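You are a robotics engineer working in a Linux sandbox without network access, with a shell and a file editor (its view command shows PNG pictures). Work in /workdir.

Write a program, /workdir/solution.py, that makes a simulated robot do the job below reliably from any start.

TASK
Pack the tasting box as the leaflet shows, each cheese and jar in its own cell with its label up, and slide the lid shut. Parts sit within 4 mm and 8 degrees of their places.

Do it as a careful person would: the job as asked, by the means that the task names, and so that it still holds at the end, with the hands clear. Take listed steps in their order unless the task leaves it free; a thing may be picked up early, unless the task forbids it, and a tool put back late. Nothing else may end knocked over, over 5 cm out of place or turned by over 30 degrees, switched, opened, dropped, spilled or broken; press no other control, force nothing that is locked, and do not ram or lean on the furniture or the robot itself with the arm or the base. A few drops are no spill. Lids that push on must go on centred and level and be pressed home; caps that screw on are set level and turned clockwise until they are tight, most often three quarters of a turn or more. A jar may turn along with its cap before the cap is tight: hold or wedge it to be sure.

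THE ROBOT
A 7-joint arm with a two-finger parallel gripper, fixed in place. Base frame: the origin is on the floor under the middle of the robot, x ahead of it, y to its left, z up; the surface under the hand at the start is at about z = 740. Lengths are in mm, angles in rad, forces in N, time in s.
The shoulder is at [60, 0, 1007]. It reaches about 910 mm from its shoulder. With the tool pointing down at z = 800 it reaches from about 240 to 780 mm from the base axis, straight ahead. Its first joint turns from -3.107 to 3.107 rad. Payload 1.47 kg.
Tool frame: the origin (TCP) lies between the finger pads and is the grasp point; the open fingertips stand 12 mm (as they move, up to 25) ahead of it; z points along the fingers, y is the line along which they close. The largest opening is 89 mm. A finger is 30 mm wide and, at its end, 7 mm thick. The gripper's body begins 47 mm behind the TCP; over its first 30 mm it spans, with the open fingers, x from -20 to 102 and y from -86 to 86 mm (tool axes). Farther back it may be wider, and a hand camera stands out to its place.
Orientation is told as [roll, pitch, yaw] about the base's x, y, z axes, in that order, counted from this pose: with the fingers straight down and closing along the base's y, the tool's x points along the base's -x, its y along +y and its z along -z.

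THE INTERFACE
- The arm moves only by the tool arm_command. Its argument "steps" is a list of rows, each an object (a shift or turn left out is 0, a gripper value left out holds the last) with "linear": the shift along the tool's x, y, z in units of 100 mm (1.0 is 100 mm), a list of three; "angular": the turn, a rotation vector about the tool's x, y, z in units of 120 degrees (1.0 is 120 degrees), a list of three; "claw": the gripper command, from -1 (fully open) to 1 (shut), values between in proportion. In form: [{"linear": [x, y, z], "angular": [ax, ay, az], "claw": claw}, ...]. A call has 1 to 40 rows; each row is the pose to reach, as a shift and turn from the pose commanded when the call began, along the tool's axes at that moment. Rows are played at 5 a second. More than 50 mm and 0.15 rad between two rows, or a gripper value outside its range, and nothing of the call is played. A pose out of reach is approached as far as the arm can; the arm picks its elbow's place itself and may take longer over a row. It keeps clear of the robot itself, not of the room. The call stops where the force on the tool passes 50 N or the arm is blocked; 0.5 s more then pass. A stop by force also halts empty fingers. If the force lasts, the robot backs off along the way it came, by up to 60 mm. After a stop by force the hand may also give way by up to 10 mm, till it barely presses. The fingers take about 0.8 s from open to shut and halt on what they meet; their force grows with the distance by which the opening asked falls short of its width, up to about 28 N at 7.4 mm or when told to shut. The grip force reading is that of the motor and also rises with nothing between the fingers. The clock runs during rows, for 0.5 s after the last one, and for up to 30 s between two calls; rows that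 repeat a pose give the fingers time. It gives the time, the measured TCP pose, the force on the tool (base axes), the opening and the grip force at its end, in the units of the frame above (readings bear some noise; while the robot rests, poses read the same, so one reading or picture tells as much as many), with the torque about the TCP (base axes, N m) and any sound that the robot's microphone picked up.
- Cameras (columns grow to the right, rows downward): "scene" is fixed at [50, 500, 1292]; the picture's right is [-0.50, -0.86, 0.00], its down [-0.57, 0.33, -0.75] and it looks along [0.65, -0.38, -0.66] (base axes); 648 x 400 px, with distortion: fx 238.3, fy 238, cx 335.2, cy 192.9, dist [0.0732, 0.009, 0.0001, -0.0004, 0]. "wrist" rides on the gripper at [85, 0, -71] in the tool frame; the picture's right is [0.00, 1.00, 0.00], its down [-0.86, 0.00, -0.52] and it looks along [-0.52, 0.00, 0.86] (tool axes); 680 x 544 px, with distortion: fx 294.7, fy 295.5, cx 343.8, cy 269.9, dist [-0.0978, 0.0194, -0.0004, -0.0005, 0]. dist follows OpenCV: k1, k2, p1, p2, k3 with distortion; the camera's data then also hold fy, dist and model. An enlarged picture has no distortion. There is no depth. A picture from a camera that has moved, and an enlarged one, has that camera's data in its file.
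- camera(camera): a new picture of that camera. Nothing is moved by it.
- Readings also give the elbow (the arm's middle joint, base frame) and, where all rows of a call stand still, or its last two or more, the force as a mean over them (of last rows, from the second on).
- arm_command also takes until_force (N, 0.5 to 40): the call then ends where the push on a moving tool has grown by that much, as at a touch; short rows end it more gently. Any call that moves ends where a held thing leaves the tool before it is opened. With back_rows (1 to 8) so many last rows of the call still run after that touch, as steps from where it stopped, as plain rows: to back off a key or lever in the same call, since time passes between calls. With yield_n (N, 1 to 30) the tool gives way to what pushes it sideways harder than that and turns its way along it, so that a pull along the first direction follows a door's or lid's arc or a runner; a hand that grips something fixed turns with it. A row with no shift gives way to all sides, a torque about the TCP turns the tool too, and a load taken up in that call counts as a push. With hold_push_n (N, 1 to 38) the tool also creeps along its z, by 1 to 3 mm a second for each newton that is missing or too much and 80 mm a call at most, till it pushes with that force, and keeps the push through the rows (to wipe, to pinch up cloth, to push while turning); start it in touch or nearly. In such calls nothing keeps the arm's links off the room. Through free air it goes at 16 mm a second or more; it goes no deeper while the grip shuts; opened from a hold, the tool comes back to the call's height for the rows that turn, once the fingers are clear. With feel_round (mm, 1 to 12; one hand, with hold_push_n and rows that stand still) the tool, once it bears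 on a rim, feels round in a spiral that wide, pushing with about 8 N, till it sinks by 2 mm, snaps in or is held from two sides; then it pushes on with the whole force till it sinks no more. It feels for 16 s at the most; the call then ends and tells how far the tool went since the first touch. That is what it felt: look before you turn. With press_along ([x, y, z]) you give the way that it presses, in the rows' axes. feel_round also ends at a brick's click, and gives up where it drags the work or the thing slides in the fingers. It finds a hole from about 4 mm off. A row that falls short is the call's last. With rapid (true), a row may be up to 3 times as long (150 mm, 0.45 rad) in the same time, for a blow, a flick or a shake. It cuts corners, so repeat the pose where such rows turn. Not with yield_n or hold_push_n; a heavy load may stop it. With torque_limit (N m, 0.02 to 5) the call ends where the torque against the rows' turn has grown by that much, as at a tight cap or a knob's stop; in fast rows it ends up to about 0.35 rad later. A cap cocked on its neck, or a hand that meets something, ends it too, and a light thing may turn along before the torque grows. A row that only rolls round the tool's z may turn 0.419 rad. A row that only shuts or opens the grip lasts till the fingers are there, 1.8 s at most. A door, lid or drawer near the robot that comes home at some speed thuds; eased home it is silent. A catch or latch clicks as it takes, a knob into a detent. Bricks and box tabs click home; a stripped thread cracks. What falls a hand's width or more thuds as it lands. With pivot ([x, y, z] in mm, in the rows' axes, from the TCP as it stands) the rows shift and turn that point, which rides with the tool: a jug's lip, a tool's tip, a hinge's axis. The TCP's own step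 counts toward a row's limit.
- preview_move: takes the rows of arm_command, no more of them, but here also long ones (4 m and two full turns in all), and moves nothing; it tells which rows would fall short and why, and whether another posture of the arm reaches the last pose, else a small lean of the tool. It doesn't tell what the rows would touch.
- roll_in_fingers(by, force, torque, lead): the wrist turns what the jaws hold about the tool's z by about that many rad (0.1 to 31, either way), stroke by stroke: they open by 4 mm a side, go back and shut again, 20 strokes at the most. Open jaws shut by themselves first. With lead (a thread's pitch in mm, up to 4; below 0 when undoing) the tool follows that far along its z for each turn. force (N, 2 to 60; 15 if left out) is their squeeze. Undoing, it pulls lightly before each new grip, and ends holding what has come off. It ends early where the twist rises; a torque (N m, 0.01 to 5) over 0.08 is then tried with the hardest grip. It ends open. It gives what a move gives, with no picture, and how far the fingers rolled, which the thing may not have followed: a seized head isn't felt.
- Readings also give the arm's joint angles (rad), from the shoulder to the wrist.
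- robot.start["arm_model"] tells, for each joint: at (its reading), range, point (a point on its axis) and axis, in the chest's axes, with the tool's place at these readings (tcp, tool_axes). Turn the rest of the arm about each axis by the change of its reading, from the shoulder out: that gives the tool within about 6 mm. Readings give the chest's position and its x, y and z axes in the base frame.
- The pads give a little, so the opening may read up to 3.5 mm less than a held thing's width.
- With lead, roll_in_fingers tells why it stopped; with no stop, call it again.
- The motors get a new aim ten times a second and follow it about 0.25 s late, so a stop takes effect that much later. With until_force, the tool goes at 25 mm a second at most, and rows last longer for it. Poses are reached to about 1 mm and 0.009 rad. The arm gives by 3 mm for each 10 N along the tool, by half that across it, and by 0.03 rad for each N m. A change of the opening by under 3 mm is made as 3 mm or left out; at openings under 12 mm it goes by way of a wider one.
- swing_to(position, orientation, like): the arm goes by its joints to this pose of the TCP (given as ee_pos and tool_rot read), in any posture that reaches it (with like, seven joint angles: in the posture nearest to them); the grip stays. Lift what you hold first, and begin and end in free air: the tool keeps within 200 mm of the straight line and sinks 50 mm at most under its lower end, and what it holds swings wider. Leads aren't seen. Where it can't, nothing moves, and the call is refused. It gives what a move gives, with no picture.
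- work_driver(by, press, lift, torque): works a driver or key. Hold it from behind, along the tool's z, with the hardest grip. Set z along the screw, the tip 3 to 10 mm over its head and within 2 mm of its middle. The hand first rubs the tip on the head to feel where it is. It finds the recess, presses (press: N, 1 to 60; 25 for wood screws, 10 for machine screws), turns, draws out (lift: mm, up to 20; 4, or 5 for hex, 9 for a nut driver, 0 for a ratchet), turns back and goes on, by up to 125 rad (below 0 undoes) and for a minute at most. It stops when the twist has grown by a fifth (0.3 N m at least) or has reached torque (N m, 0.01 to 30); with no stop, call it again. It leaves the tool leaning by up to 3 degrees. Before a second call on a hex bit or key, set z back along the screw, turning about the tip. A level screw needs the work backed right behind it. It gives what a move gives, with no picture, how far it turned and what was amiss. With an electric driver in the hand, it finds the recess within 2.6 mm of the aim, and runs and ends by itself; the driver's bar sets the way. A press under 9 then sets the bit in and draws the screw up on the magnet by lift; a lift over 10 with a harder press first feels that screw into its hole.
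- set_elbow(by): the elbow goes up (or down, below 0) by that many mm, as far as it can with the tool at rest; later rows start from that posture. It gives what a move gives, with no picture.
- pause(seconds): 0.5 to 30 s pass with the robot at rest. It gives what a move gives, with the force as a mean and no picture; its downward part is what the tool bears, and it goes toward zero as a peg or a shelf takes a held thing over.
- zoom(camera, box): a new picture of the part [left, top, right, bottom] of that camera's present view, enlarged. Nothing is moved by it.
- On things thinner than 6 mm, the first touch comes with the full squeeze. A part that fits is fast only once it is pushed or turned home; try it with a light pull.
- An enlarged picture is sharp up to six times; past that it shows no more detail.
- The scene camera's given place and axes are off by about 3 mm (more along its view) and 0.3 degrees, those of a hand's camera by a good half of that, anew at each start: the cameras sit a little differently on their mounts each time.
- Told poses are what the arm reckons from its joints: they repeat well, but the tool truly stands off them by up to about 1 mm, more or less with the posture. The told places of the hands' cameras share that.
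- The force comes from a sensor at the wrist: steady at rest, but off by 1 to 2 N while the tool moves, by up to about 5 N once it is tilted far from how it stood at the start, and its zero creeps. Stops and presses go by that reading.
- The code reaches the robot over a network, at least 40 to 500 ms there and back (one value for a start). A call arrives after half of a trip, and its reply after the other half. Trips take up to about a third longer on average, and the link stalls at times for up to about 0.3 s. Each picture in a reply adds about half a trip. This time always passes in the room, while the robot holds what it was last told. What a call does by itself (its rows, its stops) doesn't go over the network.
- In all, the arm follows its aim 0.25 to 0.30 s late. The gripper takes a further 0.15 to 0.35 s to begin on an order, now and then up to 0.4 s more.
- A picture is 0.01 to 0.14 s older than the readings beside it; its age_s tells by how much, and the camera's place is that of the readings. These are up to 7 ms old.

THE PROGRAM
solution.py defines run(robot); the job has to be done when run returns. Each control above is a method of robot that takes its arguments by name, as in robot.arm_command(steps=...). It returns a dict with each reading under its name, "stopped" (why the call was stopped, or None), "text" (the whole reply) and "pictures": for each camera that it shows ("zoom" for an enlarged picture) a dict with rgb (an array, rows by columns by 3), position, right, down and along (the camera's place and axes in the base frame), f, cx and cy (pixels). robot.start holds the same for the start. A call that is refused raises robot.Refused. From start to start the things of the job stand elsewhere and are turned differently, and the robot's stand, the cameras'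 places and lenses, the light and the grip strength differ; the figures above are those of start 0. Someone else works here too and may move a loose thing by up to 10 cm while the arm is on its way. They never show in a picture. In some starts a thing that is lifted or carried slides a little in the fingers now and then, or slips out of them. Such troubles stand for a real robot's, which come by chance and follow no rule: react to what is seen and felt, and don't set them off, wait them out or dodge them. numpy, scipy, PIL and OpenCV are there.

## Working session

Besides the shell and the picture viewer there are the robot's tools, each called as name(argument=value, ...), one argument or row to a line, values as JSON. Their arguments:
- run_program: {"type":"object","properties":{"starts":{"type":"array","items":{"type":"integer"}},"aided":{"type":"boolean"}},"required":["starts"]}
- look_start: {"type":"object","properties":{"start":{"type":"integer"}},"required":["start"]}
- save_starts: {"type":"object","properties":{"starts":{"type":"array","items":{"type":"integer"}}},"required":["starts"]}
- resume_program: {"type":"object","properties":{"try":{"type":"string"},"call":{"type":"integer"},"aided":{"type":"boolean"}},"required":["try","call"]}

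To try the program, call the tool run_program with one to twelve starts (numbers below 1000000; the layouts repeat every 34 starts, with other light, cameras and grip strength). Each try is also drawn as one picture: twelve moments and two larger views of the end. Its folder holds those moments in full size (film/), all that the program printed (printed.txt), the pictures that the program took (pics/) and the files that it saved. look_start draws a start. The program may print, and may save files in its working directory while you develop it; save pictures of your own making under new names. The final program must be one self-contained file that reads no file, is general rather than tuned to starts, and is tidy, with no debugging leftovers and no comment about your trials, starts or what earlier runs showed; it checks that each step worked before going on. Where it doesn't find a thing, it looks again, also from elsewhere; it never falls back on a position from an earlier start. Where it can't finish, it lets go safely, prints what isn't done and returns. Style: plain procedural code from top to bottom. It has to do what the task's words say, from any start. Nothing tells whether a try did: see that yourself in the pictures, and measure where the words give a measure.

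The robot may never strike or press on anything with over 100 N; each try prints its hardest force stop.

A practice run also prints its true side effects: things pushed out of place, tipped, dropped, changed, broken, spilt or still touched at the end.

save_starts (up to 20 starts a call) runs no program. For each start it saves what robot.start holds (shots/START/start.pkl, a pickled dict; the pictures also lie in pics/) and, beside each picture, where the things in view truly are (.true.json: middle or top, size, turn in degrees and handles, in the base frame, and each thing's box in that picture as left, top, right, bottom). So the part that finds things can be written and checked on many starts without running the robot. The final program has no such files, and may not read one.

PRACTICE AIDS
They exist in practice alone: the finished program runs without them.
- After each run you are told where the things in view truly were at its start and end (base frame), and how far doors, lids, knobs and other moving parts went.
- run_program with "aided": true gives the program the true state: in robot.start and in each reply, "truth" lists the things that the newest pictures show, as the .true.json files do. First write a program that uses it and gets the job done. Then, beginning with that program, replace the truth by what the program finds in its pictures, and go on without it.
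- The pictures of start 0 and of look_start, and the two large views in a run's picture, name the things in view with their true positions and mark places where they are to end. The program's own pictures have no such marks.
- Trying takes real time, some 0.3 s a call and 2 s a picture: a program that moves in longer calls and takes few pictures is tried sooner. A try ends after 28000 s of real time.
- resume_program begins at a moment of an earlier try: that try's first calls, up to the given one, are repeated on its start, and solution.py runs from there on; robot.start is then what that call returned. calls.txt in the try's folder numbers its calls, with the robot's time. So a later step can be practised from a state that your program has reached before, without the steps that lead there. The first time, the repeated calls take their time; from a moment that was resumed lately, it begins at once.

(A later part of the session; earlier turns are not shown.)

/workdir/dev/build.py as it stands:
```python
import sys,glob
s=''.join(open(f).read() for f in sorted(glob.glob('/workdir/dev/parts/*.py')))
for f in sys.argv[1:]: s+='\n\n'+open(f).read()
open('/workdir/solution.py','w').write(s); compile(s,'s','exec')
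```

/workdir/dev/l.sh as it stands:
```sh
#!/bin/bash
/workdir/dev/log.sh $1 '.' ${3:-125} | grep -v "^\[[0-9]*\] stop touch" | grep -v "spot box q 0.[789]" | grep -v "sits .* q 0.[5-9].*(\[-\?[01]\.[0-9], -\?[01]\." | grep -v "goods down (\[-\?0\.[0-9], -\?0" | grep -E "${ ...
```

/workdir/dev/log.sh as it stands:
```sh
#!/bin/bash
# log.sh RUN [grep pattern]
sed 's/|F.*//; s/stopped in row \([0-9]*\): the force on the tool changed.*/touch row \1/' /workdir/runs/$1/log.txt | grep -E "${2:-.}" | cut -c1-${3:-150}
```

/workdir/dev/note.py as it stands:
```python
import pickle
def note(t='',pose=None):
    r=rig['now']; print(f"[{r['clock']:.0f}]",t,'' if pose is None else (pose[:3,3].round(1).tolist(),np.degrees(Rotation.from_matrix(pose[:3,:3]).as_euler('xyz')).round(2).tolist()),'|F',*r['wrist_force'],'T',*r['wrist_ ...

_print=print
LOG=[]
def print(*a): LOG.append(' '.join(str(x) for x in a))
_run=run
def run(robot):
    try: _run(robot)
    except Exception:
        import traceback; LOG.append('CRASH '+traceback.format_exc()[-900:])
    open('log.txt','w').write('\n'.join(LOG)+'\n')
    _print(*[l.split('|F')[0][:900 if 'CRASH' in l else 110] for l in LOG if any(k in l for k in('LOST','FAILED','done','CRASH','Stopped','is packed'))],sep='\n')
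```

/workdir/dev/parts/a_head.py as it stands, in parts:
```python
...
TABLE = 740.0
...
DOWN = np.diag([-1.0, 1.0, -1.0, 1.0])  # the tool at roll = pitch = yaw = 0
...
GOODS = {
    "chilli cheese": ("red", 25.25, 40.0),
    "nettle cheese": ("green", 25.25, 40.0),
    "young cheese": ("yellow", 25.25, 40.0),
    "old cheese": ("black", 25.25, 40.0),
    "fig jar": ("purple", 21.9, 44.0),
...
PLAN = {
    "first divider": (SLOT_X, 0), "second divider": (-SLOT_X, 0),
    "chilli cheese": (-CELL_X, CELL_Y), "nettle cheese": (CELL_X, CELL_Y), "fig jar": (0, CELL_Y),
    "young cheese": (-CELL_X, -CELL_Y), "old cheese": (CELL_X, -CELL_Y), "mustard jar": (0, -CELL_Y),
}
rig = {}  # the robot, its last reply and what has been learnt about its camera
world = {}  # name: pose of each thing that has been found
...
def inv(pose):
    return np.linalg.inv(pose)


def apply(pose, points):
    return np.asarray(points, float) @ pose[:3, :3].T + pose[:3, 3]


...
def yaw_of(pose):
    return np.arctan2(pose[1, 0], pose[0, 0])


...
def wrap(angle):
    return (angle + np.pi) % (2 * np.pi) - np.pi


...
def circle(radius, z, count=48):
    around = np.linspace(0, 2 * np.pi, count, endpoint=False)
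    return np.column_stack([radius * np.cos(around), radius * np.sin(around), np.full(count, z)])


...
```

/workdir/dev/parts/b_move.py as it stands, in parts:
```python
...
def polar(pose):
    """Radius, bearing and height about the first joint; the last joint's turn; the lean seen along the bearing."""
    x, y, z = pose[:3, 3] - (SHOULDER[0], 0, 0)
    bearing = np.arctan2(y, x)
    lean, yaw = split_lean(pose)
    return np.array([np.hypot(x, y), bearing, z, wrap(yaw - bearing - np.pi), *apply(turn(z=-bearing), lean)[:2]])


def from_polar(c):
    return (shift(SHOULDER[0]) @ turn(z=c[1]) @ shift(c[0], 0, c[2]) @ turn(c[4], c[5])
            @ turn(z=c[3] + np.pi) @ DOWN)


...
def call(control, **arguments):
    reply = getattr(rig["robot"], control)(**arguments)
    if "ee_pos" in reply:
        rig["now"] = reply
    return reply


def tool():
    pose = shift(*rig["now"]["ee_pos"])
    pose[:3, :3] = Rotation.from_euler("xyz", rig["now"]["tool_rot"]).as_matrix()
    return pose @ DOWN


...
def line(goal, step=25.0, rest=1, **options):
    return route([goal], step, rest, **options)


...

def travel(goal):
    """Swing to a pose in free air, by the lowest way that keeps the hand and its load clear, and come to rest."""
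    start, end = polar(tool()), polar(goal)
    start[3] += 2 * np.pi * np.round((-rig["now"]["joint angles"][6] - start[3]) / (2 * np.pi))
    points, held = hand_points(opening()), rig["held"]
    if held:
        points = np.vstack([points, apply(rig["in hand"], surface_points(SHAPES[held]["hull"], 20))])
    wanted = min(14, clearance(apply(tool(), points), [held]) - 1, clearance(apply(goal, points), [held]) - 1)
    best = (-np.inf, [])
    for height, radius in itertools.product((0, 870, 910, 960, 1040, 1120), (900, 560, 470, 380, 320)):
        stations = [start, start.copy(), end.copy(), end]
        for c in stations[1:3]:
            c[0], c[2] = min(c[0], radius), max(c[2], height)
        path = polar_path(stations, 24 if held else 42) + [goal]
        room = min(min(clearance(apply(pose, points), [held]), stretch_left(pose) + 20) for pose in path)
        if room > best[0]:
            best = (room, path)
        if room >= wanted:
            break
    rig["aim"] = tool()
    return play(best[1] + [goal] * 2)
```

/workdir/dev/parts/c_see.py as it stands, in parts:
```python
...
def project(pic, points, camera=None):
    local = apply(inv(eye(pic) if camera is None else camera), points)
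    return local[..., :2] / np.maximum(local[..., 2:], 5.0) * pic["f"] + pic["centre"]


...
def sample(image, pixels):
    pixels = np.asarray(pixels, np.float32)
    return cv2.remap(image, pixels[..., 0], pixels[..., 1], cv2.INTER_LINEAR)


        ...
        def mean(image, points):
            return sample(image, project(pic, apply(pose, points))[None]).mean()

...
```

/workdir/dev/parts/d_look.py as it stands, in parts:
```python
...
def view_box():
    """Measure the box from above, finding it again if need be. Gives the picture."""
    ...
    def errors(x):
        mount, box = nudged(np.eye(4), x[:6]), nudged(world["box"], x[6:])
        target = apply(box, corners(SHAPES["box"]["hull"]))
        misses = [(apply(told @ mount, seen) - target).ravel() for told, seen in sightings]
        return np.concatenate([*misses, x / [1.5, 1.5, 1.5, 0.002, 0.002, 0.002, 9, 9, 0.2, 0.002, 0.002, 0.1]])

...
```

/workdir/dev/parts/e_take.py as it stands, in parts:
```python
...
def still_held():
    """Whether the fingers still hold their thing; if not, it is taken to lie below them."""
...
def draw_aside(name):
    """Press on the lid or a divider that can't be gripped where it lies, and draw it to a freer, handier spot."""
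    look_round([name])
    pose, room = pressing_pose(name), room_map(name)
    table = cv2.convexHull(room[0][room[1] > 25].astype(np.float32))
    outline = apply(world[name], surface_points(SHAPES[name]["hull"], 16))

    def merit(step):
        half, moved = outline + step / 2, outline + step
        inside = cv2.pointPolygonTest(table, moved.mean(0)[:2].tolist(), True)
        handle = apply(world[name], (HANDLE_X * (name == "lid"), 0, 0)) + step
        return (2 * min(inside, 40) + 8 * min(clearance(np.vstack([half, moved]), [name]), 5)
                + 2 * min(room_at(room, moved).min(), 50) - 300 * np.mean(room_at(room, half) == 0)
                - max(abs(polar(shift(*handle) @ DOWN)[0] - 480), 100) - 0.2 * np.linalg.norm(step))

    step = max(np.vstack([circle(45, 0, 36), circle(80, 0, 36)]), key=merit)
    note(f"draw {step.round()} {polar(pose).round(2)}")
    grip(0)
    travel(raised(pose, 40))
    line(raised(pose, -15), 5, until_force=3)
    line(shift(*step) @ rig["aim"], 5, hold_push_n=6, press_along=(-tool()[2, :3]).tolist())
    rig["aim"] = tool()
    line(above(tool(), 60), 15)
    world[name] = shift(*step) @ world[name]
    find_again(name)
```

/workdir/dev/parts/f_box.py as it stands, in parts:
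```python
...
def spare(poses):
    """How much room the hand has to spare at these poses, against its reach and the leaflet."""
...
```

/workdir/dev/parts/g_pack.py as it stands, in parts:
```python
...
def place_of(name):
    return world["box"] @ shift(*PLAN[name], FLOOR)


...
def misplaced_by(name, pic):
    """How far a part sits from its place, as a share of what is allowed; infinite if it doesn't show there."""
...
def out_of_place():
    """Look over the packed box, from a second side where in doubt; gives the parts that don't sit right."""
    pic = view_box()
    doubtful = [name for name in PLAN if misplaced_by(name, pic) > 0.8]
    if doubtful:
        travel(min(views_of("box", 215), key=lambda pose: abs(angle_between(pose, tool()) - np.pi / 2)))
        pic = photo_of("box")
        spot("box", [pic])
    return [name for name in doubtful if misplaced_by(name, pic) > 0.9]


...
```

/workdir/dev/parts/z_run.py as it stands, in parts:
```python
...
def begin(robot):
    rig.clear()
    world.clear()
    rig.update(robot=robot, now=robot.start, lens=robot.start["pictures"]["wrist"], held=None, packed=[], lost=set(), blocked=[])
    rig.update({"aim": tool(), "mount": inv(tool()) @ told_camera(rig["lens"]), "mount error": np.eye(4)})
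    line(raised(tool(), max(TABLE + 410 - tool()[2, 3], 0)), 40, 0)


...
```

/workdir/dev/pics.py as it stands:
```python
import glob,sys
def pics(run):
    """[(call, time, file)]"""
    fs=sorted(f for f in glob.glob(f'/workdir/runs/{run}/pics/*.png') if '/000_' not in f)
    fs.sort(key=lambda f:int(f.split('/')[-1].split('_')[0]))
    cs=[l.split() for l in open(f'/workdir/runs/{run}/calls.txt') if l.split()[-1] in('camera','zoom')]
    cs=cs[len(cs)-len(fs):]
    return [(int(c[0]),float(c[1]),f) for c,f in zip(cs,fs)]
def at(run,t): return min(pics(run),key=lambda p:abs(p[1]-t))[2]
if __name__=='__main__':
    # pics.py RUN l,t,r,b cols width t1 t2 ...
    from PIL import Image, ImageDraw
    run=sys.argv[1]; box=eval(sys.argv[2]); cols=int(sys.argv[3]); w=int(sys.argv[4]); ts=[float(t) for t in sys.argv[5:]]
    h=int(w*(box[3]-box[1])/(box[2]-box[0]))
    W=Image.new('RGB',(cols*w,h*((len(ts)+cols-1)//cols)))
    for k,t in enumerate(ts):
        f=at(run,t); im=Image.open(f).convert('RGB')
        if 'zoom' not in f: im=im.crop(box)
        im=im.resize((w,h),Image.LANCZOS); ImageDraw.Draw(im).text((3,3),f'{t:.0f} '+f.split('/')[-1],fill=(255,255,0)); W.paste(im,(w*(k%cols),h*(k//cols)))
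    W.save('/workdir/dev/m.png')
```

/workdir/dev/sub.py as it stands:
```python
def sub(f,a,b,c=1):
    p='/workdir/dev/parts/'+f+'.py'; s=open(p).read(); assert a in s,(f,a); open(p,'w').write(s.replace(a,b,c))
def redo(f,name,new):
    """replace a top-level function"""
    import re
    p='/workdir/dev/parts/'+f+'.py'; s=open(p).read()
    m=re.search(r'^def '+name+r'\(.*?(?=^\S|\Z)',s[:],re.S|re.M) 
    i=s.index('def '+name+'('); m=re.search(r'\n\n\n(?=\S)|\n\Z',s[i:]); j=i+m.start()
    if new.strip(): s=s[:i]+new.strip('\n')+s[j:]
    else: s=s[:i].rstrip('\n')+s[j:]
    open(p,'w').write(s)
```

```bash
cd /workdir; dev/l.sh 027_start13 . 135 | tail -n +7 | cut -c1-135
```

```text
[100] TRUTH [([608.0, 391.0, 761.0], -98.0, 0), ([554.0, 295.0, 745.0], -101.0, 77)] est [553.6, 295.1, 744.8] tilt 77  
[128] draw [ 39. -23.   0.] [5.7423e+02 5.4000e-01 7.7101e+02 0.0000e+00 0.0000e+00 0.0000e+00]  
[162] nearby first divider q 0.96 ([589.5, 258.5, 741.1], [-1.23, 72.15, 78.17]) 
[162] TRUTH [([627.0, 378.0, 761.0], -88.0, 0), ([593.0, 273.0, 745.0], -101.0, 77)] est [592.1, 272.6, 745.7] tilt 72  
[191] draw [-44.   8.   0.] [5.9738e+02 4.7000e-01 7.7190e+02 0.0000e+00 0.0000e+00 0.0000e+00]  
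[224] nearby first divider q 0.96 ([547.5, 266.9, 742.6], [-0.07, 82.39, 80.21]) 
[224] TRUTH [([604.0, 379.0, 761.0], -100.0, 0), ([551.0, 281.0, 745.0], -100.0, 78)] est [550.0, 281.5, 744.6] tilt 82  
[256] draw [ 42. -15.   0.] [5.9178e+02 4.8000e-01 7.7081e+02 0.0000e+00 0.0000e+00 0.0000e+00]  
[290] nearby first divider q 0.98 ([587.4, 250.3, 742.5], [-159.19, 89.08, -78.89]) 
[290] TRUTH [([604.0, 379.0, 761.0], -100.0, 0), ([590.0, 265.0, 742.0], 80.0, 90)] est [589.9, 265.1, 742.0] tilt 90  
[307] take first divider [631.84, 0.42, 765.26, -0.59, 0.0, 0.0]  
[319] missed first divider  
[321] take first divider [612.84, 0.44, 765.26, -0.61, 0.0, 0.0]  
[332] missed first divider  
[347] draw [-44.   8.   0.] [5.9244e+02 4.6000e-01 7.6827e+02 0.0000e+00 0.0000e+00 0.0000e+00]  
[382] nearby first divider q 0.98 ([545.7, 258.1, 742.8], [-169.08, 88.91, -88.7]) 
[382] TRUTH [([605.0, 379.0, 761.0], -99.0, 0), ([549.0, 273.0, 742.0], 80.0, 90)] est [548.2, 272.9, 742.0] tilt 90  
[400] take first divider [597.71, 0.46, 765.26, -0.62, -0.0, 0.0]  
[413] missed first divider  
[429] draw [ 42. -15.   0.] [5.8703e+02 4.7000e-01 7.6827e+02 0.0000e+00 0.0000e+00 0.0000e+00]  
[464] nearby first divider q 0.98 ([586.9, 243.5, 742.5], [179.55, 89.03, -100.26]) 
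[464] TRUTH [([606.0, 380.0, 761.0], -99.0, 0), ([590.0, 258.0, 742.0], 80.0, 90)] est [589.5, 258.3, 742.0] tilt 90  
[481] take first divider [588.86, 0.45, 765.25, -0.63, -0.0, 0.0]  
[511] set down ([-0.1, -0.3, 0.5], [-0.04, 0.02, -0.07]) 
[515] take first divider [394.55, 0.57, 822.11, 0.82, -0.77, -0.83]  
[563] divider down ([-0.2, 0.2, 1.3], [0.15, 0.1, -179.86]) 
[568] take second divider [676.42, 0.58, 786.48, -0.75, -0.0, -0.0]  
[573] spot second divider q 1.00 moved 4.7 ([604.5, 379.4, 745.9], [-0.0, 0.0, 80.85]) 
[580] between second divider q 0.81 ([0.4, -3.1, -0.0], [0.0, 0.0, -0.19]) 
[603] divider down ([0.7, -0.5, 0.1], [0.09, -0.01, 179.88]) 
[607] sits second divider q 1.00 ([0.4, 0.3, 0.0], [0.0, -0.0, 179.82]) 
[620] take chilli cheese [747.59, 0.9, 778.64, 0.27, 0.05, -0.19]  
[631] take chilli cheese [748.67, 0.91, 778.64, -0.18, -0.04, -0.2]  
[640] missed chilli cheese  
[642] take chilli cheese [747.73, 0.9, 778.17, 0.61, 0.17, -0.25]  
[647] spot chilli cheese q 0.00 moved 0.0 ([524.7, 591.7, 740.0], [0.0, -0.0, 6.27]) 
[665] nearby chilli cheese q 0.83 ([468.4, 592.3, 740.0], [-0.0, 0.0, 0.0]) 
[665] TRUTH [([470.0, 593.0, 760.0], -114.0, 0)] est [468.4, 592.3, 760.0] tilt 0  
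[665] take chilli cheese [717.62, 0.97, 778.97, 0.21, 0.02, -0.1]  
[672] take chilli cheese [718.25, 0.97, 778.98, -0.22, -0.02, -0.1]  
[693] INJECTED chilli cheese ([-303.4, -114.9, 57.0], [0.04, -0.13, 136.4]) 
[693] LOST chilli cheese ([415.0, 457.6, 796.9], [0.04, -0.11, 36.03]) 
[712] nearby chilli cheese q 0.93 ([506.9, 427.4, 780.0], [180.0, -0.0, -180.0]) 
[712] TRUTH [([508.0, 427.0, 760.0], -121.0, 180)] est [506.9, 427.4, 760.0] tilt 180  
[728] take chilli cheese [614.85, 0.75, 776.73, -1.98, 0.46, -0.2]  
[747] stop stopped in row 6: the held thing left the tool; the commanded pose is now the measured one  
[747] LOST chilli cheese ([507.2, 427.6, 837.5], [180.0, 0.0, 179.76]) 
[751] stop fell short  
[752] stop fell short  
[754] stop fell short  
[756] stop fell short  
[756] nearby chilli cheese q 0.99 ([510.3, 425.3, 780.0], [-180.0, 0.0, 180.0]) 
[756] TRUTH [([511.0, 426.0, 760.0], -116.0, 180)] est [510.3, 425.3, 760.0] tilt 180  
[761] sits first divider q 1.00 ([0.1, 0.0, -0.0], [-0.0, 0.0, -179.83]) 
[763] sits second divider q 1.00 ([0.2, -0.0, -0.0], [-0.0, 0.0, 179.97]) 
[777] take chilli cheese [618.33, 0.74, 776.73, -1.71, 0.5, -0.07]  
[809] set down ([0.7, 0.8, 0.5], [0.2, -0.42, 0.03]) 
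[822] stop fell short  
[824] stop fell short  
[827] stop fell short  
[827] nearby chilli cheese q 0.79 ([407.7, 426.5, 763.0], [-177.72, 90.0, -94.1]) 
[827] TRUTH [([411.0, 446.0, 764.0], -6.0, 95)] est [409.9, 446.4, 763.0] tilt 90  
[833] sits second divider q 1.00 ([0.6, -0.0, -0.0], [-0.0, 0.0, -179.99]) 
[846] take chilli cheese [575.01, 0.91, 779.74, 0.51, -0.24, 0.44]  
[856] spot chilli cheese q 0.66 moved 2.5 ([407.2, 424.3, 763.0], [-171.94, 90.0, -89.63]) 
[880] set down ([1.7, -0.3, -1.8], [-0.24, -0.29, -0.15]) 
[903] nearby chilli cheese q 0.79 ([346.8, 402.5, 740.0], [-0.0, 0.0, -0.0]) 
[903] TRUTH [([348.0, 403.0, 760.0], -53.0, 0)] est [346.8, 402.5, 760.0] tilt 0  
[907] sits first divider q 1.00 ([0.4, -0.0, -0.0], [0.0, -0.0, -179.93]) 
[908] take chilli cheese [485.5, 0.95, 791.07, 0.23, -0.0, -0.0]  
[946] sits second divider q 1.00 ([0.6, -0.0, -0.0], [-0.0, 0.0, 179.99]) 
[946] take nettle cheese [618.51, 1.04, 790.99, 0.13, 0.0, -0.0]  
[951] take nettle cheese [618.96, 1.05, 790.99, -0.19, 0.0, -0.0]  
[986] sits nettle cheese q 0.58 ([1.3, 2.2, 0.0], [-0.0, 0.0, -22.47]) 
[1000] take fig jar [770.54, 0.7, 780.55, -0.09, -0.03, -0.3]  
[1031] INJECTED fig jar ([-263.0, -30.3, 55.4], [-0.12, -0.12, 100.28]) 
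[1031] LOST fig jar ([490.1, 402.4, 795.4], [-0.13, -0.09, 0.05]) 
[1050] nearby fig jar q 0.70 ([463.9, 428.0, 740.0], [-0.0, -0.0, 0.0]) 
[1050] TRUTH [([465.0, 428.0, 762.0], 112.0, 0)] est [463.9, 428.0, 762.0] tilt 0  
[1050] take fig jar [588.56, 0.81, 796.97, 0.05, -0.0, -0.0]  
[1090] take young cheese [501.89, 0.74, 791.22, -0.34, 0.0, 0.0]  
[1094] take young cheese [502.53, 0.74, 791.23, -0.08, 0.0, 0.0]  
[1131] take old cheese [406.61, 0.77, 791.07, -0.38, 0.0, 0.0]  
[1136] take old cheese [407.37, 0.78, 791.07, -0.01, 0.0, 0.0]  
[1158] INJECTED old cheese ([-35.6, -78.5, 70.5], [-0.21, -0.11, 117.21]) 
[1158] LOST old cheese ([401.9, 187.4, 810.5], [-0.21, -0.09, 17.13]) 
[1177] nearby old cheese q 0.74 ([358.8, 192.2, 763.0], [-0.15, 90.0, -6.99]) 
[1177] TRUTH [([379.0, 190.0, 764.0], -99.0, 95)] est [378.6, 189.8, 763.0] tilt 90  
[1196] take old cheese [371.24, 0.54, 782.07, -0.69, 0.0, 0.0]  
[1219] set down ([2.2, 0.1, 0.3], [-0.11, -0.11, 0.0]) 
[1242] nearby old cheese q 0.78 ([340.8, 273.6, 763.0], [0.17, 90.0, 52.91]) 
[1242] TRUTH [([353.0, 289.0, 764.0], -40.0, 95)] est [352.9, 289.5, 763.0] tilt 90  
[1249] sits second divider q 0.00 ([0.0, 0.0, -0.0], [0.0, 0.0, -179.86]) 
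[1264] take old cheese [419.26, 0.78, 779.73, 0.12, -0.06, 0.5]  
[1272] spot old cheese q 0.82 moved 39.6 ([364.5, 303.3, 763.0], [177.52, -90.0, -125.56]) 
[1272] take old cheese [409.95, 0.78, 782.07, 0.13, -0.0, 0.0]  
[1300] set down ([-1.9, 0.2, -0.9], [-0.18, -0.0, -0.17]) 
[1320] nearby old cheese q 0.82 ([368.4, 285.0, 763.0], [179.82, 90.0, -97.32]) 
[1320] TRUTH [([372.0, 304.0, 764.0], 170.0, 95)] est [370.9, 304.9, 763.0] tilt 90  
[1343] take old cheese [441.59, 0.79, 779.73, 0.67, -0.31, 0.39]  
[1351] spot old cheese q 0.74 moved 3.1 ([367.9, 281.7, 763.0], [178.67, 90.0, -99.43]) 
[1374] set down ([1.5, 0.1, -3.1], [-0.1, -0.23, -0.15]) 
[1398] nearby old cheese q 0.77 ([364.2, 300.8, 740.0], [0.0, -0.0, -0.0]) 
[1398] TRUTH [([365.0, 301.0, 760.0], 149.0, 0)] est [364.2, 300.8, 760.0] tilt 0  
[1403] take old cheese [436.17, 0.77, 791.07, -0.38, -0.0, 0.0]  
[1409] take old cheese [436.95, 0.78, 791.07, -0.14, -0.0, -0.0]  
[1436] sits first divider q 0.40 ([0.5, -0.0, -0.0], [-0.0, 0.0, -179.87]) 
[1438] take mustard jar [658.55, 0.83, 796.97, 0.04, 0.0, -0.0]  
[1454] stop stopped in row 6: the held thing left the tool; the commanded pose is now the measured one  
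[1454] LOST mustard jar ([504.5, 487.3, 798.3], [-0.05, -0.33, -0.05]) 
[1472] nearby mustard jar q 1.00 ([503.7, 487.0, 740.0], [0.0, -0.0, 0.0]) 
[1472] TRUTH [([505.0, 487.0, 762.0], 109.0, 0)] est [503.7, 487.0, 762.0] tilt 0  
[1472] take mustard jar [658.82, 0.83, 796.97, 0.04, -0.0, -0.0]  
[1514] sits first divider q 0.45 ([0.7, -0.0, -0.0], [-0.0, 0.0, -179.92]) 
[1514] sits nettle cheese q 0.85 ([1.5, 2.4, 0.0], [-0.0, -0.0, -22.47]) 
[1514] take lid [489.53, -0.23, 775.61, -1.03, -0.04, 0.13]  
[1542] INJECTED lid ([231.0, 107.2, 81.6], [4.55, 0.11, -150.16]) 
[1542] LOST lid ([537.5, -107.5, 821.5], [4.59, 0.11, 109.7]) 
[1561] nearby lid q 0.97 ([533.9, -102.7, 740.2], [0.07, 0.11, 107.13]) 
[1561] TRUTH [([534.0, -103.0, 749.0], 107.0, 0), ([408.0, -138.0, 747.0], -82.0, 0)] est [533.9, -102.7, 749.7] tilt 0  
[1561] take lid [443.9, -0.05, 774.21, 0.35, 0.07, -0.19]  
[1593] laid ([0.1, 1.0, 6.2], [0.38, -0.03, -0.12]) 
[1597] take lid [393.02, 0.21, 837.43, -0.59, -0.0, 0.0]  
[1622] nose ([99.8, -5.8, 75.2], [0.23, -0.27, 4.66]) 
[1637] entry push 0.12 held down 0.095  
[1652] lid q 0.99 ([3.8, 0.3, 54.0], [-0.0, -0.0, -0.13]) 
The box is packed and shut.
```

```bash
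cd /workdir; grep -E "^\[(63[0-9]|64[0-7]|74[0-9]|75[0-6]|8[0-2][0-9])\]" runs/027_start13/log.txt | cut -c1-60,150-260 | head -30; awk '$2>742 && $2<760' runs/027_start13/calls.txt | tr '\n' ';'; python3 dev/pics.py 027_start13 100,0,580,400 4 330 626 635 646 652
```

```text
[631] take chilli cheese [748.67, 0.91, 778.64, -0.18, -0.04
[640] stop stopped in row 4: the force on the tool changed be tool got  |F 0.2 -0.9 -0.6 T 0.14 0.03 0.02 w 62.7 0.1 stopped in row 4: the force on the tool changed by as 
[640] missed chilli cheese  |F 0.2 -0.9 -0.6 T 0.14 0.03 0.0
[642] take chilli cheese [747.73, 0.9, 778.17, 0.61, 0.17, -
[647] spot chilli cheese q 0.00 moved 0.0 ([524.7, 591.7, 74
[747] stop stopped in row 6: the held thing left the tool; topped in row 6: the held thing left the tool; the commande 
[747] LOST chilli cheese ([507.2, 427.6, 837.5], [180.0, 0.0eft the tool; the commande 
[751] stop fell short  |F 0.3 -0.5 -0.7 T 0.08 0.05 0.0 w 88
[752] stop fell short  |F -0.1 -1.1 -0.8 T 0.17 0.01 -0.01 w
[754] stop fell short  |F 0.2 -1.0 -0.4 T 0.14 0.04 -0.01 w 
[756] stop fell short  |F 0.3 -1.2 -0.7 T 0.17 0.06 -0.01 w 
[756] nearby chilli cheese q 0.99 ([510.3, 425.3, 780.0], [-
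[756] TRUTH [([511.0, 426.0, 760.0], -116.0, 180)] est [510.
[809] stop stopped in row 8: the force on the tool changed be tool got  |F 0.6 -1.6 0.1 T 0.18 0.06 0.07 w 48.0 8.3 stopped in row 8: the force on the tool changed by as m
[809] set down ([0.7, 0.8, 0.5], [0.2, -0.42, 0.03]) |F 0.6 s much a 
[822] stop fell short  |F 0.3 -1.2 -0.9 T 0.17 0.05 0.0 w 88
[824] stop fell short  |F 0.6 -0.5 -0.6 T 0.06 0.11 0.0 w 88
[827] stop fell short  |F -0.2 -1.0 -0.4 T 0.15 -0.02 0.0 w 
[827] nearby chilli cheese q 0.79 ([407.7, 426.5, 763.0], [-
[827] TRUTH [([411.0, 446.0, 764.0], -6.0, 95)] est [409.9, 
374 742.3 s arm_command;375 744.4 s arm_command;376 745.4 s arm_command;377 747.2 s arm_command;378 748.8 s arm_command;379 751.1 s arm_command;380 751.2 s camera;381 752.3 s arm_command;382 752.4 s camera;383 753.8 s arm_command;384 753.9 s camera;385 755.5 s arm_command;386 755.5 s camera;387 757.8 s camera;
```

View /workdir/dev/m.png

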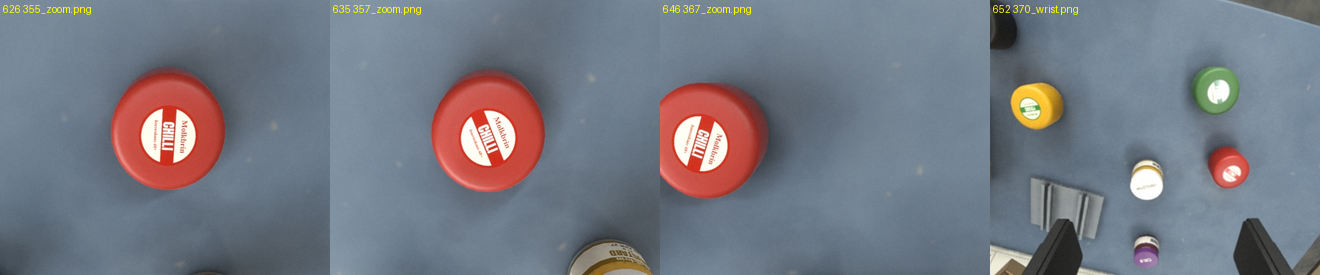

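```bash
cd /workdir; cat > dev/x14.py <<'E'
def _run(robot):
    rig.update(robot=robot,now=robot.start,held=None,packed=[],lost=set(),blocked=[]); rig['aim']=tool()
    print('done',robot.start['joint angles'],polar(tool()).round(2).tolist())
    goal=from_polar([618,0.75,950,-2.4,0,0])
    s=travel(goal)
    print('done',s,rig['now']['joint angles'],polar(tool()).round(2).tolist())
    open('t.txt','w').write(rig['now']['text'])
    for tw in(-0.8,0.8,2.4):
        s=travel(from_polar([618,0.75,950,tw,0,0]))
        print('done',s,rig['now']['joint angles'],polar(tool()).round(2).tolist())
        open('t.txt','a').write('\n'+rig['now']['text'][:500])
E
python3 dev/build.py dev/note.py dev/x14.py
```

```text
(no output)
```

resume_program(
  try="027_start13",
  call=378,
)

```text
start 13: the program ran to its end; ended at 755 s after 4 calls; force stops 0; side effects: none; picture: runs/028_start13/film.png
truly, at the start (base frame, mm): open tasting box middle [493.0, 152.0, 773.0], turned -104.0 degrees; cross divider middle [608.0, 391.0, 761.0], turned -98.0 degrees; cross divider middle [600.0, 332.0, 761.0], turned -98.0 degrees; baby chilli cheese middle [525.0, 592.0, 760.0], turned -116.0 degrees; mini fig jam jar middle [656.0, 501.0, 762.0], turned 115.0 degrees; baby nettle cheese middle [375.0, 543.0, 760.0], turned -153.0 degrees; baby young cheese middle [425.0, 333.0, 760.0], turned -76.0 degrees; mini mustard jar middle [506.0, 482.0, 762.0], turned 113.0 degrees; baby old cheese middle [343.0, 281.0, 760.0], turned -68.0 degrees; sliding box lid middle [451.0, -138.0, 764.0], turned 17.0 degrees; lid rest middle [408.0, -138.0, 747.0], turned -82.0 degrees; divider block middle [604.0, 361.0, 748.0], turned -98.0 degrees; leaflet middle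 [830.0, 229.0, 873.0], turned -100.0 degrees
truly, at the end (base frame, mm): open tasting box middle [473.0, 139.0, 773.0], turned -100.0 degrees; cross divider middle [479.0, 170.0, 760.0], turned -100.0 degrees; cross divider middle [468.0, 108.0, 760.0], turned -100.0 degrees; baby chilli cheese middle [511.0, 426.0, 760.0], turned -116.0 degrees; mini fig jam jar middle [656.0, 501.0, 762.0], turned 115.0 degrees; baby nettle cheese middle [375.0, 543.0, 760.0], turned -153.0 degrees; baby young cheese middle [425.0, 333.0, 760.0], turned -76.0 degrees; mini mustard jar middle [505.0, 487.0, 762.0], turned 110.0 degrees; baby old cheese middle [343.0, 281.0, 760.0], turned -68.0 degrees; sliding box lid middle [451.0, -138.0, 764.0], turned 17.0 degrees; divider block middle [601.0, 350.0, 748.0], turned -99.0 degrees; leaflet middle [830.0, 229.0, 873.0], turned -100.0 degrees
done [2.779, -1.215, -1.819, 1.714, -0.86, 0.911, 2.313] [615.22, 0.75, 834.8, -1.98, 0.46, -0.2]
done fell short [3.06, -1.155, -1.578, 1.356, -1.136, 1.609, 2.902] [617.55, 0.75, 939.6, -2.36, 0.04, -0.02]
done fell short [3.063, -1.112, -1.628, 1.354, -1.087, 1.578, 2.759] [617.97, 0.75, 939.9, -2.23, 0.04, -0.02]
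done fell short [3.061, -1.101, -1.635, 1.353, -1.079, 1.578, 2.398] [617.56, 0.74, 942.3, -1.87, 0.04, -0.02]
done fell short [3.061, -1.096, -1.639, 1.349, -1.075, 1.576, 1.85] [618.12, 0.74, 943.3, -1.33, 0.03, -0.02]
```

```bash
cd /workdir; cat > dev/x14.py <<'E'
def _run(robot):
    begin(robot)
    def show(t):
        print('done',t,np.round(rig['now']['joint angles'],2).tolist(),polar(tool()).round(1).tolist()[:4],np.round(rig['now']['elbow']).tolist())
    def tour():
        for c in ([370,0.5,1200,0,0,-0.49],[370,-0.6,1200,0,0,-0.49],[370,1.1,1200,0,0,-0.49],[620,0.75,950,-2.4,0,0],[300,0.5,900,2,0,0],[700,0.9,900,0,0,0],[600,0.75,880,-2,0.46,-0.2],[420,0.75,880,-2,-0.8,0.3],[620,0.75,950,2.4,0,0]):
            s=travel(from_polar(c)); show(s or '')
    show('start'); tour()
    travel(from_polar([370,0.5,1150,0,0,0])); show('mid')
    call('set_elbow',by=200); rig['aim']=tool(); show('elbow'); 
    tour()
E
python3 dev/build.py dev/note.py dev/x14.py
```

```text
(no output)
```

run_program(
  starts=[13],
)

```text
start 13: the program ran to its end; ended at 115 s after 29 calls; force stops 0; side effects: none; picture: runs/029_start13/film.png
truly, at the start (base frame, mm): open tasting box middle [493.0, 152.0, 773.0], turned -104.0 degrees; cross divider middle [608.0, 391.0, 761.0], turned -98.0 degrees; cross divider middle [600.0, 332.0, 761.0], turned -98.0 degrees; baby chilli cheese middle [525.0, 592.0, 760.0], turned -116.0 degrees; mini fig jam jar middle [656.0, 501.0, 762.0], turned 115.0 degrees; baby nettle cheese middle [375.0, 543.0, 760.0], turned -153.0 degrees; baby young cheese middle [425.0, 333.0, 760.0], turned -76.0 degrees; mini mustard jar middle [506.0, 482.0, 762.0], turned 113.0 degrees; baby old cheese middle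 [343.0, 281.0, 760.0], turned -68.0 degrees; sliding box lid middle [451.0, -138.0, 764.0], turned 17.0 degrees; lid rest middle [408.0, -138.0, 747.0], turned -82.0 degrees; divider block middle [604.0, 361.0, 748.0], turned -98.0 degrees; leaflet middle [830.0, 229.0, 873.0], turned -100.0 degrees
truly, at the end (base frame, mm): open tasting box middle [493.0, 152.0, 773.0], turned -104.0 degrees; cross divider middle [608.0, 391.0, 761.0], turned -98.0 degrees; cross divider middle [600.0, 332.0, 761.0], turned -98.0 degrees; baby chilli cheese middle [525.0, 592.0, 760.0], turned -116.0 degrees; mini fig jam jar middle [656.0, 501.0, 762.0], turned 115.0 degrees; baby nettle cheese middle [375.0, 543.0, 760.0], turned -153.0 degrees; baby young cheese middle [425.0, 333.0, 760.0], turned -76.0 degrees; mini mustard jar middle [506.0, 482.0, 762.0], turned 113.0 degrees; baby old cheese middle [343.0, 281.0, 760.0], turned -68.0 degrees; sliding box lid middle [451.0, -138.0, 764.0], turned 17.0 degrees; divider block middle [604.0, 361.0, 748.0], turned -98.0 degrees; leaflet middle [830.0, 229.0, 873.0], turned -100.0 degrees
done start [0.95, -0.28, -0.62, 1.74, -0.16, 1.63, -2.8] [403.8, 0.2, 1150.2, 3.0] [62.0, -49.0, 1301.0]
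done  [0.44, -0.69, 0.04, 2.15, 0.04, 1.19, -0.04] [370.0, 0.5, 1199.6, 0.0] [-72.0, -60.0, 1267.0]
done  [-0.11, -0.73, -0.28, 2.13, -0.31, 1.24, 0.26] [368.6, -0.6, 1200.2, -0.0] [-99.0, 3.0, 1259.0]
done  [0.74, -0.71, 0.21, 2.14, 0.22, 1.22, -0.19] [369.8, 1.1, 1198.7, -0.0] [-60.0, -95.0, 1263.0]
done  [0.48, 0.56, 0.37, 1.36, -0.21, 1.26, 2.52] [619.9, 0.8, 948.5, -2.4] [226.0, 109.0, 1228.0]
done  [0.28, -0.52, 0.22, 2.72, 0.13, 0.94, -2.1] [300.2, 0.5, 900.3, 2.0] [-41.0, -18.0, 1286.0]
done  [0.79, 1.0, 0.27, 0.74, -0.23, 1.42, 0.08] [699.8, 0.9, 900.5, -0.0] [243.0, 205.0, 1123.0]
done  [0.48, 0.45, 0.15, 1.79, 0.57, 0.86, 1.49] [599.9, 0.8, 880.3, -2.0] [211.0, 87.0, 1249.0]
done  [1.11, 0.36, -0.03, 1.96, -0.61, 1.48, 2.6] [420.1, 0.7, 880.6, -2.0] [128.0, 135.0, 1263.0]
done  [0.34, 0.6, 0.59, 1.35, -0.34, 1.28, -2.21] [620.0, 0.7, 949.8, 2.4] [241.0, 94.0, 1224.0]
done mid [0.03, -0.35, 0.36, 1.84, 0.12, 1.63, -0.12] [369.9, 0.5, 1150.6, -0.0] [4.0, 17.0, 1299.0]
done elbow [0.03, -0.35, 0.36, 1.84, 0.12, 1.63, -0.12] [370.0, 0.5, 1150.5, -0.0] [4.0, 17.0, 1299.0]
done  [0.08, -0.71, 0.24, 2.13, 0.27, 1.23, -0.23] [370.2, 0.5, 1200.2, 0.0] [-94.0, 1.0, 1262.0]
done  [-0.48, -0.69, -0.07, 2.14, -0.07, 1.19, 0.07] [370.1, -0.6, 1200.1, -0.0] [-71.0, 64.0, 1267.0]
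done  [0.39, -0.78, 0.39, 2.12, 0.46, 1.3, -0.39] [369.4, 1.1, 1198.9, 0.0] [-107.0, -46.0, 1249.0]
done  [0.21, 0.68, 0.81, 1.34, -0.48, 1.33, 2.67] [620.2, 0.8, 949.7, -2.4] [260.0, 80.0, 1213.0]
done  [-1.35, 1.23, 2.06, 2.62, -0.99, 1.5, -1.16] [300.2, 0.5, 900.4, 2.0] [163.0, -252.0, 1128.0]
done  [0.58, 1.16, 1.0, 0.69, -0.88, 1.57, 0.25] [699.6, 0.9, 898.5, 0.0] [269.0, 191.0, 1098.0]
done  [-0.3, 0.8, 1.11, 1.8, -0.31, 0.78, 2.06] [599.9, 0.8, 879.8, -2.0] [291.0, -23.0, 1194.0]
done  [0.39, 0.49, 0.8, 1.92, -0.86, 1.68, 2.79] [420.9, 0.7, 879.6, -2.0] [203.0, 100.0, 1248.0]
done  [-0.02, 1.08, 1.48, 1.29, -1.07, 1.62, -1.89] [619.2, 0.7, 949.4, 2.4] [322.0, 46.0, 1141.0]
```

```bash
cd /workdir; cat > /tmp/e.py <<'E'
exec(open('/workdir/dev/sub.py').read())
sub('b_move','def travel(goal):','def sweep(goal):')
open('/workdir/dev/parts/b_move.py','a').write('''

def elbow_drift():
    return abs(rig["now"]["joint angles"][2])


def square_elbow():
    """Swing the elbow back into the upright plane through the hand, where all joints have room to spare."""
    pose, joints = rig["aim"], rig["now"]["joint angles"]
    _, bearing, _, twist = polar(pose)[:4]
    like = [bearing, joints[1] * np.cos(joints[2]), 0, joints[3], 0, joints[5], -twist]
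    try:
        call("swing_to", position=pose[:3, 3].tolist(), like=[float(angle) for angle in like],
             orientation=Rotation.from_matrix((pose @ DOWN)[:3, :3]).as_euler("xyz").tolist())
        note(f"elbow {joints} -> {rig['now']['joint angles']}")
        rig["aim"] = tool()
    except rig["robot"].Refused as e:
        note(f"elbow refused {e}")


def travel(goal):
    """Go to a pose in free air. The elbow drifts sideways over many moves, and is brought back where there is room."""
    stopped = sweep(goal)
    if elbow_drift() > 1.1:
        sweep(from_polar([420, polar(goal)[1], TABLE + 440, 0, 0, 0]))
        square_elbow()
        return sweep(goal)
    if elbow_drift() > 0.4 and not rig["held"] and goal[2, 3] > TABLE + 120:
        square_elbow()
    return stopped
''')
E
python3 /tmp/e.py
cat > dev/x14.py <<'E'
def _run(robot):
    begin(robot)
    def show(t):
        print('done',t,np.round(rig['now']['joint angles'],2).tolist(),polar(tool()).round(1).tolist()[:4],rig['now']['clock'])
    show('start')
    for c in ([370,1.1,1200,0,0,-0.49],[370,-0.9,1200,0,0,-0.49],[620,0.75,950,-2.4,0,0],[300,-0.5,900,2,0,0],[700,0.9,900,0,0,0],[600,0.75,880,-2,0.46,-0.2],[420,-0.75,880,-2,-0.8,0.3],[620,0.75,950,2.4,0,0]):
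        s=travel(from_polar(c)); show(s or '')
    for c in ([370,-1.1,1200,0,0,-0.49],[370,1.1,1200,0,0,-0.49],[620,0.75,950,-2.4,0,0],[300,0.5,900,2,0,0],[700,0.9,900,0,0,0],[300,-0.5,900,2,0,0]):
        sweep(from_polar(c))
    show('drift'); s=travel(from_polar([500,0.3,950,1,0,0])); show(s or '')
    pickle.dump(robot.start['arm_model'],open('arm.pkl','wb'))
E
python3 dev/build.py dev/note.py dev/x14.py
```

```text
(no output)
```

run_program(
  starts=[13],
  aided=true,
)

```text
start 13: the program ran to its end; ended at 114 s after 25 calls; force stops 0; side effects: none; picture: runs/030_start13/film.png
truly, at the start (base frame, mm): open tasting box middle [493.0, 152.0, 773.0], turned -104.0 degrees; cross divider middle [608.0, 391.0, 761.0], turned -98.0 degrees; cross divider middle [600.0, 332.0, 761.0], turned -98.0 degrees; baby chilli cheese middle [525.0, 592.0, 760.0], turned -116.0 degrees; mini fig jam jar middle [656.0, 501.0, 762.0], turned 115.0 degrees; baby nettle cheese middle [375.0, 543.0, 760.0], turned -153.0 degrees; baby young cheese middle [425.0, 333.0, 760.0], turned -76.0 degrees; mini mustard jar middle [506.0, 482.0, 762.0], turned 113.0 degrees; baby old cheese middle [343.0, 281.0, 760.0], turned -68.0 degrees; sliding box lid middle [451.0, -138.0, 764.0], turned 17.0 degrees; lid rest middle [408.0, -138.0, 747.0], turned -82.0 degrees; divider block middle [604.0, 361.0, 748.0], turned -98.0 degrees; leaflet middle [830.0, 229.0, 873.0], turned -100.0 degrees
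truly, at the end (base frame, mm): open tasting box middle [493.0, 152.0, 773.0], turned -104.0 degrees; cross divider middle [608.0, 391.0, 761.0], turned -98.0 degrees; cross divider middle [600.0, 332.0, 761.0], turned -98.0 degrees; baby chilli cheese middle [525.0, 592.0, 760.0], turned -116.0 degrees; mini fig jam jar middle [656.0, 501.0, 762.0], turned 115.0 degrees; baby nettle cheese middle [375.0, 543.0, 760.0], turned -153.0 degrees; baby young cheese middle [425.0, 333.0, 760.0], turned -76.0 degrees; mini mustard jar middle [506.0, 482.0, 762.0], turned 113.0 degrees; baby old cheese middle [343.0, 281.0, 760.0], turned -68.0 degrees; sliding box lid middle [451.0, -138.0, 764.0], turned 17.0 degrees; divider block middle [604.0, 361.0, 748.0], turned -98.0 degrees; leaflet middle [830.0, 229.0, 873.0], turned -100.0 degrees; lid rest middle [408.0, -138.0, 747.0], turned -82.0 degrees
done start [0.95, -0.28, -0.62, 1.74, -0.16, 1.63, -2.8] [403.5, 0.2, 1150.6, 3.0] 1.6
done  [0.75, -0.71, 0.2, 2.14, 0.22, 1.22, -0.19] [369.9, 1.1, 1199.4, -0.0] 7.7
done  [-0.27, -0.76, -0.35, 2.13, -0.4, 1.27, 0.34] [369.7, -0.9, 1201.3, -0.0] 13.8
done  [0.56, 0.55, 0.26, 1.36, -0.14, 1.25, 2.48] [620.3, 0.8, 951.5, -2.4] 20.2
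done  [-0.2, -0.52, -0.3, 2.71, -0.18, 0.95, -1.85] [301.0, -0.5, 900.5, 2.0] 27.3
done  [0.84, 0.99, 0.16, 0.76, -0.14, 1.4, 0.05] [699.9, 0.9, 898.8, -0.0] 33.8
done  [0.59, 0.45, 0.02, 1.78, 0.63, 0.88, 1.46] [600.4, 0.8, 879.7, -2.0] 39.4
done  [-0.17, 0.37, -0.27, 1.96, -0.55, 1.44, 2.55] [420.1, -0.8, 879.7, -2.0] 48.7
done  [0.68, 0.54, 0.1, 1.36, -0.06, 1.25, -2.37] [620.0, 0.7, 949.4, 2.4] 65.8
done drift [-0.6, -0.51, 0.1, 2.72, 0.06, 0.94, -2.05] [298.7, -0.5, 899.5, 2.0] 109.3
done  [0.27, 0.12, 0.03, 1.95, -0.0, 1.08, -1.0] [500.2, 0.3, 950.6, 1.0] 114.3
```

```bash
cd /workdir; grep elbow runs/030_start13/log.txt | cut -c1-200; cat > dev/x14.py <<'E'
def _run(robot):
    rig.update(robot=robot,now=robot.start,held=None,packed=[],lost=set(),blocked=[]); rig['aim']=tool()
    def show(t):
        print('done',t,np.round(rig['now']['joint angles'],2).tolist(),polar(tool()).round(1).tolist()[:4],rig['now']['clock'])
    show('')
    for tw in(-2.4,-0.8,0.8):
        s=travel(from_polar([618,0.75,950,tw,0,0])); show(s or '')
    for j in (0.5,0.9):
        p=rig['aim']; J=list(rig['now']['joint angles']); J[2]=j; J[0]-=j*0.8
        call("swing_to", position=p[:3, 3].tolist(), like=J, orientation=Rotation.from_matrix((p @ DOWN)[:3, :3]).as_euler("xyz").tolist()); rig['aim']=p; show('bent')
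        square_elbow(); show('sq'); note('off',inv(p)@tool()); line(p); note('off2',inv(p)@tool())
E
python3 dev/build.py dev/note.py dev/x14.py
```

```text
[49] elbow [0.344, 0.492, -0.853, 1.988, -0.332, 1.337, 2.372] -> [-0.169, 0.367, -0.272, 1.963, -0.548, 1.438, 2.55]  |F 0.2 -0.3 -0.5 T 0.0 0.07 -0.03 w 88.8 0.1  
[66] elbow [0.136, 0.737, 0.944, 1.33, -0.588, 1.365, -2.084] -> [0.675, 0.538, 0.103, 1.36, -0.058, 1.248, -2.372]  |F 0.0 -0.1 -0.7 T 0.02 0.0 -0.01 w 88.8 0.1  
[114] elbow [-0.243, 0.133, 0.569, 1.957, -0.082, 1.075, -0.942] -> [0.274, 0.117, 0.026, 1.95, -0.003, 1.075, -1.002]  |F 0.0 -0.2 -0.3 T 0.05 0.0 0.0 w 88.8 0.2  
```

resume_program(
  try="027_start13",
  call=378,
)

```text
start 13: the program ran to its end; ended at 782 s after 13 calls; force stops 0; side effects: none; picture: runs/031_start13/film.png
truly, at the start (base frame, mm): open tasting box middle [493.0, 152.0, 773.0], turned -104.0 degrees; cross divider middle [608.0, 391.0, 761.0], turned -98.0 degrees; cross divider middle [600.0, 332.0, 761.0], turned -98.0 degrees; baby chilli cheese middle [525.0, 592.0, 760.0], turned -116.0 degrees; mini fig jam jar middle [656.0, 501.0, 762.0], turned 115.0 degrees; baby nettle cheese middle [375.0, 543.0, 760.0], turned -153.0 degrees; baby young cheese middle [425.0, 333.0, 760.0], turned -76.0 degrees; mini mustard jar middle [506.0, 482.0, 762.0], turned 113.0 degrees; baby old cheese middle [343.0, 281.0, 760.0], turned -68.0 degrees; sliding box lid middle [451.0, -138.0, 764.0], turned 17.0 degrees; lid rest middle [408.0, -138.0, 747.0], turned -82.0 degrees; divider block middle [604.0, 361.0, 748.0], turned -98.0 degrees; leaflet middle [830.0, 229.0, 873.0], turned -100.0 degrees
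truly, at the end (base frame, mm): open tasting box middle [473.0, 139.0, 773.0], turned -100.0 degrees; cross divider middle [479.0, 170.0, 760.0], turned -100.0 degrees; cross divider middle [468.0, 108.0, 760.0], turned -100.0 degrees; baby chilli cheese middle [511.0, 426.0, 760.0], turned -116.0 degrees; mini fig jam jar middle [656.0, 501.0, 762.0], turned 115.0 degrees; baby nettle cheese middle [375.0, 543.0, 760.0], turned -153.0 degrees; baby young cheese middle [425.0, 333.0, 760.0], turned -76.0 degrees; mini mustard jar middle [505.0, 487.0, 762.0], turned 110.0 degrees; baby old cheese middle [343.0, 281.0, 760.0], turned -68.0 degrees; sliding box lid middle [451.0, -138.0, 764.0], turned 17.0 degrees; divider block middle [601.0, 350.0, 748.0], turned -99.0 degrees; leaflet middle [830.0, 229.0, 873.0], turned -100.0 degrees
done  [2.78, -1.22, -1.82, 1.71, -0.86, 0.91, 2.31] [615.2, 0.7, 834.8, -2.0] 748.8
done  [0.54, 0.54, 0.29, 1.37, -0.15, 1.25, 2.48] [618.8, 0.8, 951.3, -2.4] 765.1
done  [0.74, 0.53, 0.01, 1.37, -0.01, 1.24, 0.81] [618.3, 0.8, 949.2, -0.8] 770.4
done  [0.54, 0.54, 0.28, 1.37, -0.15, 1.25, -0.72] [618.0, 0.7, 950.9, 0.8] 774.2
done bent [0.31, 0.61, 0.62, 1.36, -0.35, 1.29, -0.6] [618.1, 0.7, 949.9, 0.8] 775.4
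done sq [0.73, 0.52, 0.03, 1.38, -0.01, 1.24, -0.8] [618.3, 0.7, 950.2, 0.8] 776.9
done bent [0.32, 0.61, 0.62, 1.36, -0.35, 1.29, -0.61] [618.1, 0.7, 950.2, 0.8] 779.6
done sq [0.74, 0.53, 0.02, 1.37, -0.01, 1.24, -0.8] [617.8, 0.8, 950.2, 0.8] 781.0
```

```bash
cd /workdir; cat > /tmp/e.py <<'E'
exec(open('/workdir/dev/sub.py').read())
sub('b_move','''    if elbow_drift() > 1.1:
''','''    if elbow_drift() > 1.1:
        still_held()
''')
sub('b_move','''        note(f"elbow {joints} -> {rig['now']['joint angles']}")
''','''        note(f"elbow {joints} -> {rig['now']['joint angles']}") if abs(joints[2]) > 1 or elbow_drift() > 0.4 else 0
''')
sub('e_take','''        half, moved = outline + step / 2, outline + step
''','''        half, moved = np.vstack([outline + step / 3, outline + step * 2 / 3]), outline + step
''')
sub('e_take','np.vstack([circle(45, 0, 36), circle(80, 0, 36)])','np.vstack([circle(length, 0, 36) for length in (45, 80, 120)])')
sub('g_pack','''    doubtful = [name for name in PLAN if misplaced_by(name, pic) > 0.8]
''','''    errors = {name: misplaced_by(name, pic) for name in PLAN}
    doubtful = [name for name in PLAN if errors[name] > 0.8 and (name in GOODS or errors[name] < np.inf)]
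''')
sub('g_pack','''    """Look over the packed box, from a second side where in doubt; gives the parts that don't sit right."""''','''    """Look over the packed box, from a second side where in doubt; gives the parts that don't sit right.

    A divider that is hidden by the goods round it can't have left its slot.
    """''')
sub('g_pack','''    return [name for name in doubtful if misplaced_by(name, pic) > 0.9]''','''    return [name for name in doubtful if min(misplaced_by(name, pic), errors[name] + 0.5) > 0.9]''')
sub('g_pack','if min(misplaced_by(name, pic), errors[name] + 0.5) > 0.9]','if misplaced_by(name, pic) > 0.9]')
E
python3 /tmp/e.py
cat > dev/leaf.py <<'E'
_calibrate=calibrate
def calibrate():
    g=np.dstack(np.meshgrid(np.arange(-210,210,1.0),0*np.arange(1)+0,np.arange(297,0,-1.0))).reshape(420,3,-1) if 0 else None
    X,Z=np.meshgrid(np.arange(-210,210,1.0),np.arange(297,0,-1.0)); P=apply(world['leaflet'],np.dstack([X,0*X,Z]))
    best=max(rig['survey'],key=lambda p:sample(p['seen'],project(p,P)).mean()-1e-4*np.linalg.norm(project(p,P).mean((0,1))-p['centre']))
    cv2.imwrite('leaf.png',sample(best['rgb'],project(best,P))[...,::-1])
    _calibrate()
_shut=shut_lid
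def shut_lid():
    pic=view_box(); cv2.imwrite('packed.png',pic['rgb'][...,::-1])
    e=[]
    for n in PLAN:
        o=inv(place_of(n))@world[n]; e.append(round(float(np.hypot(*o[:2,3]) if n in GOODS else np.degrees(wrap(2*yaw_of(o))/2)),1))
    print('done packing',e)
    _shut()
E
python3 dev/build.py dev/note.py dev/leaf.py
```

```text
(no output)
```

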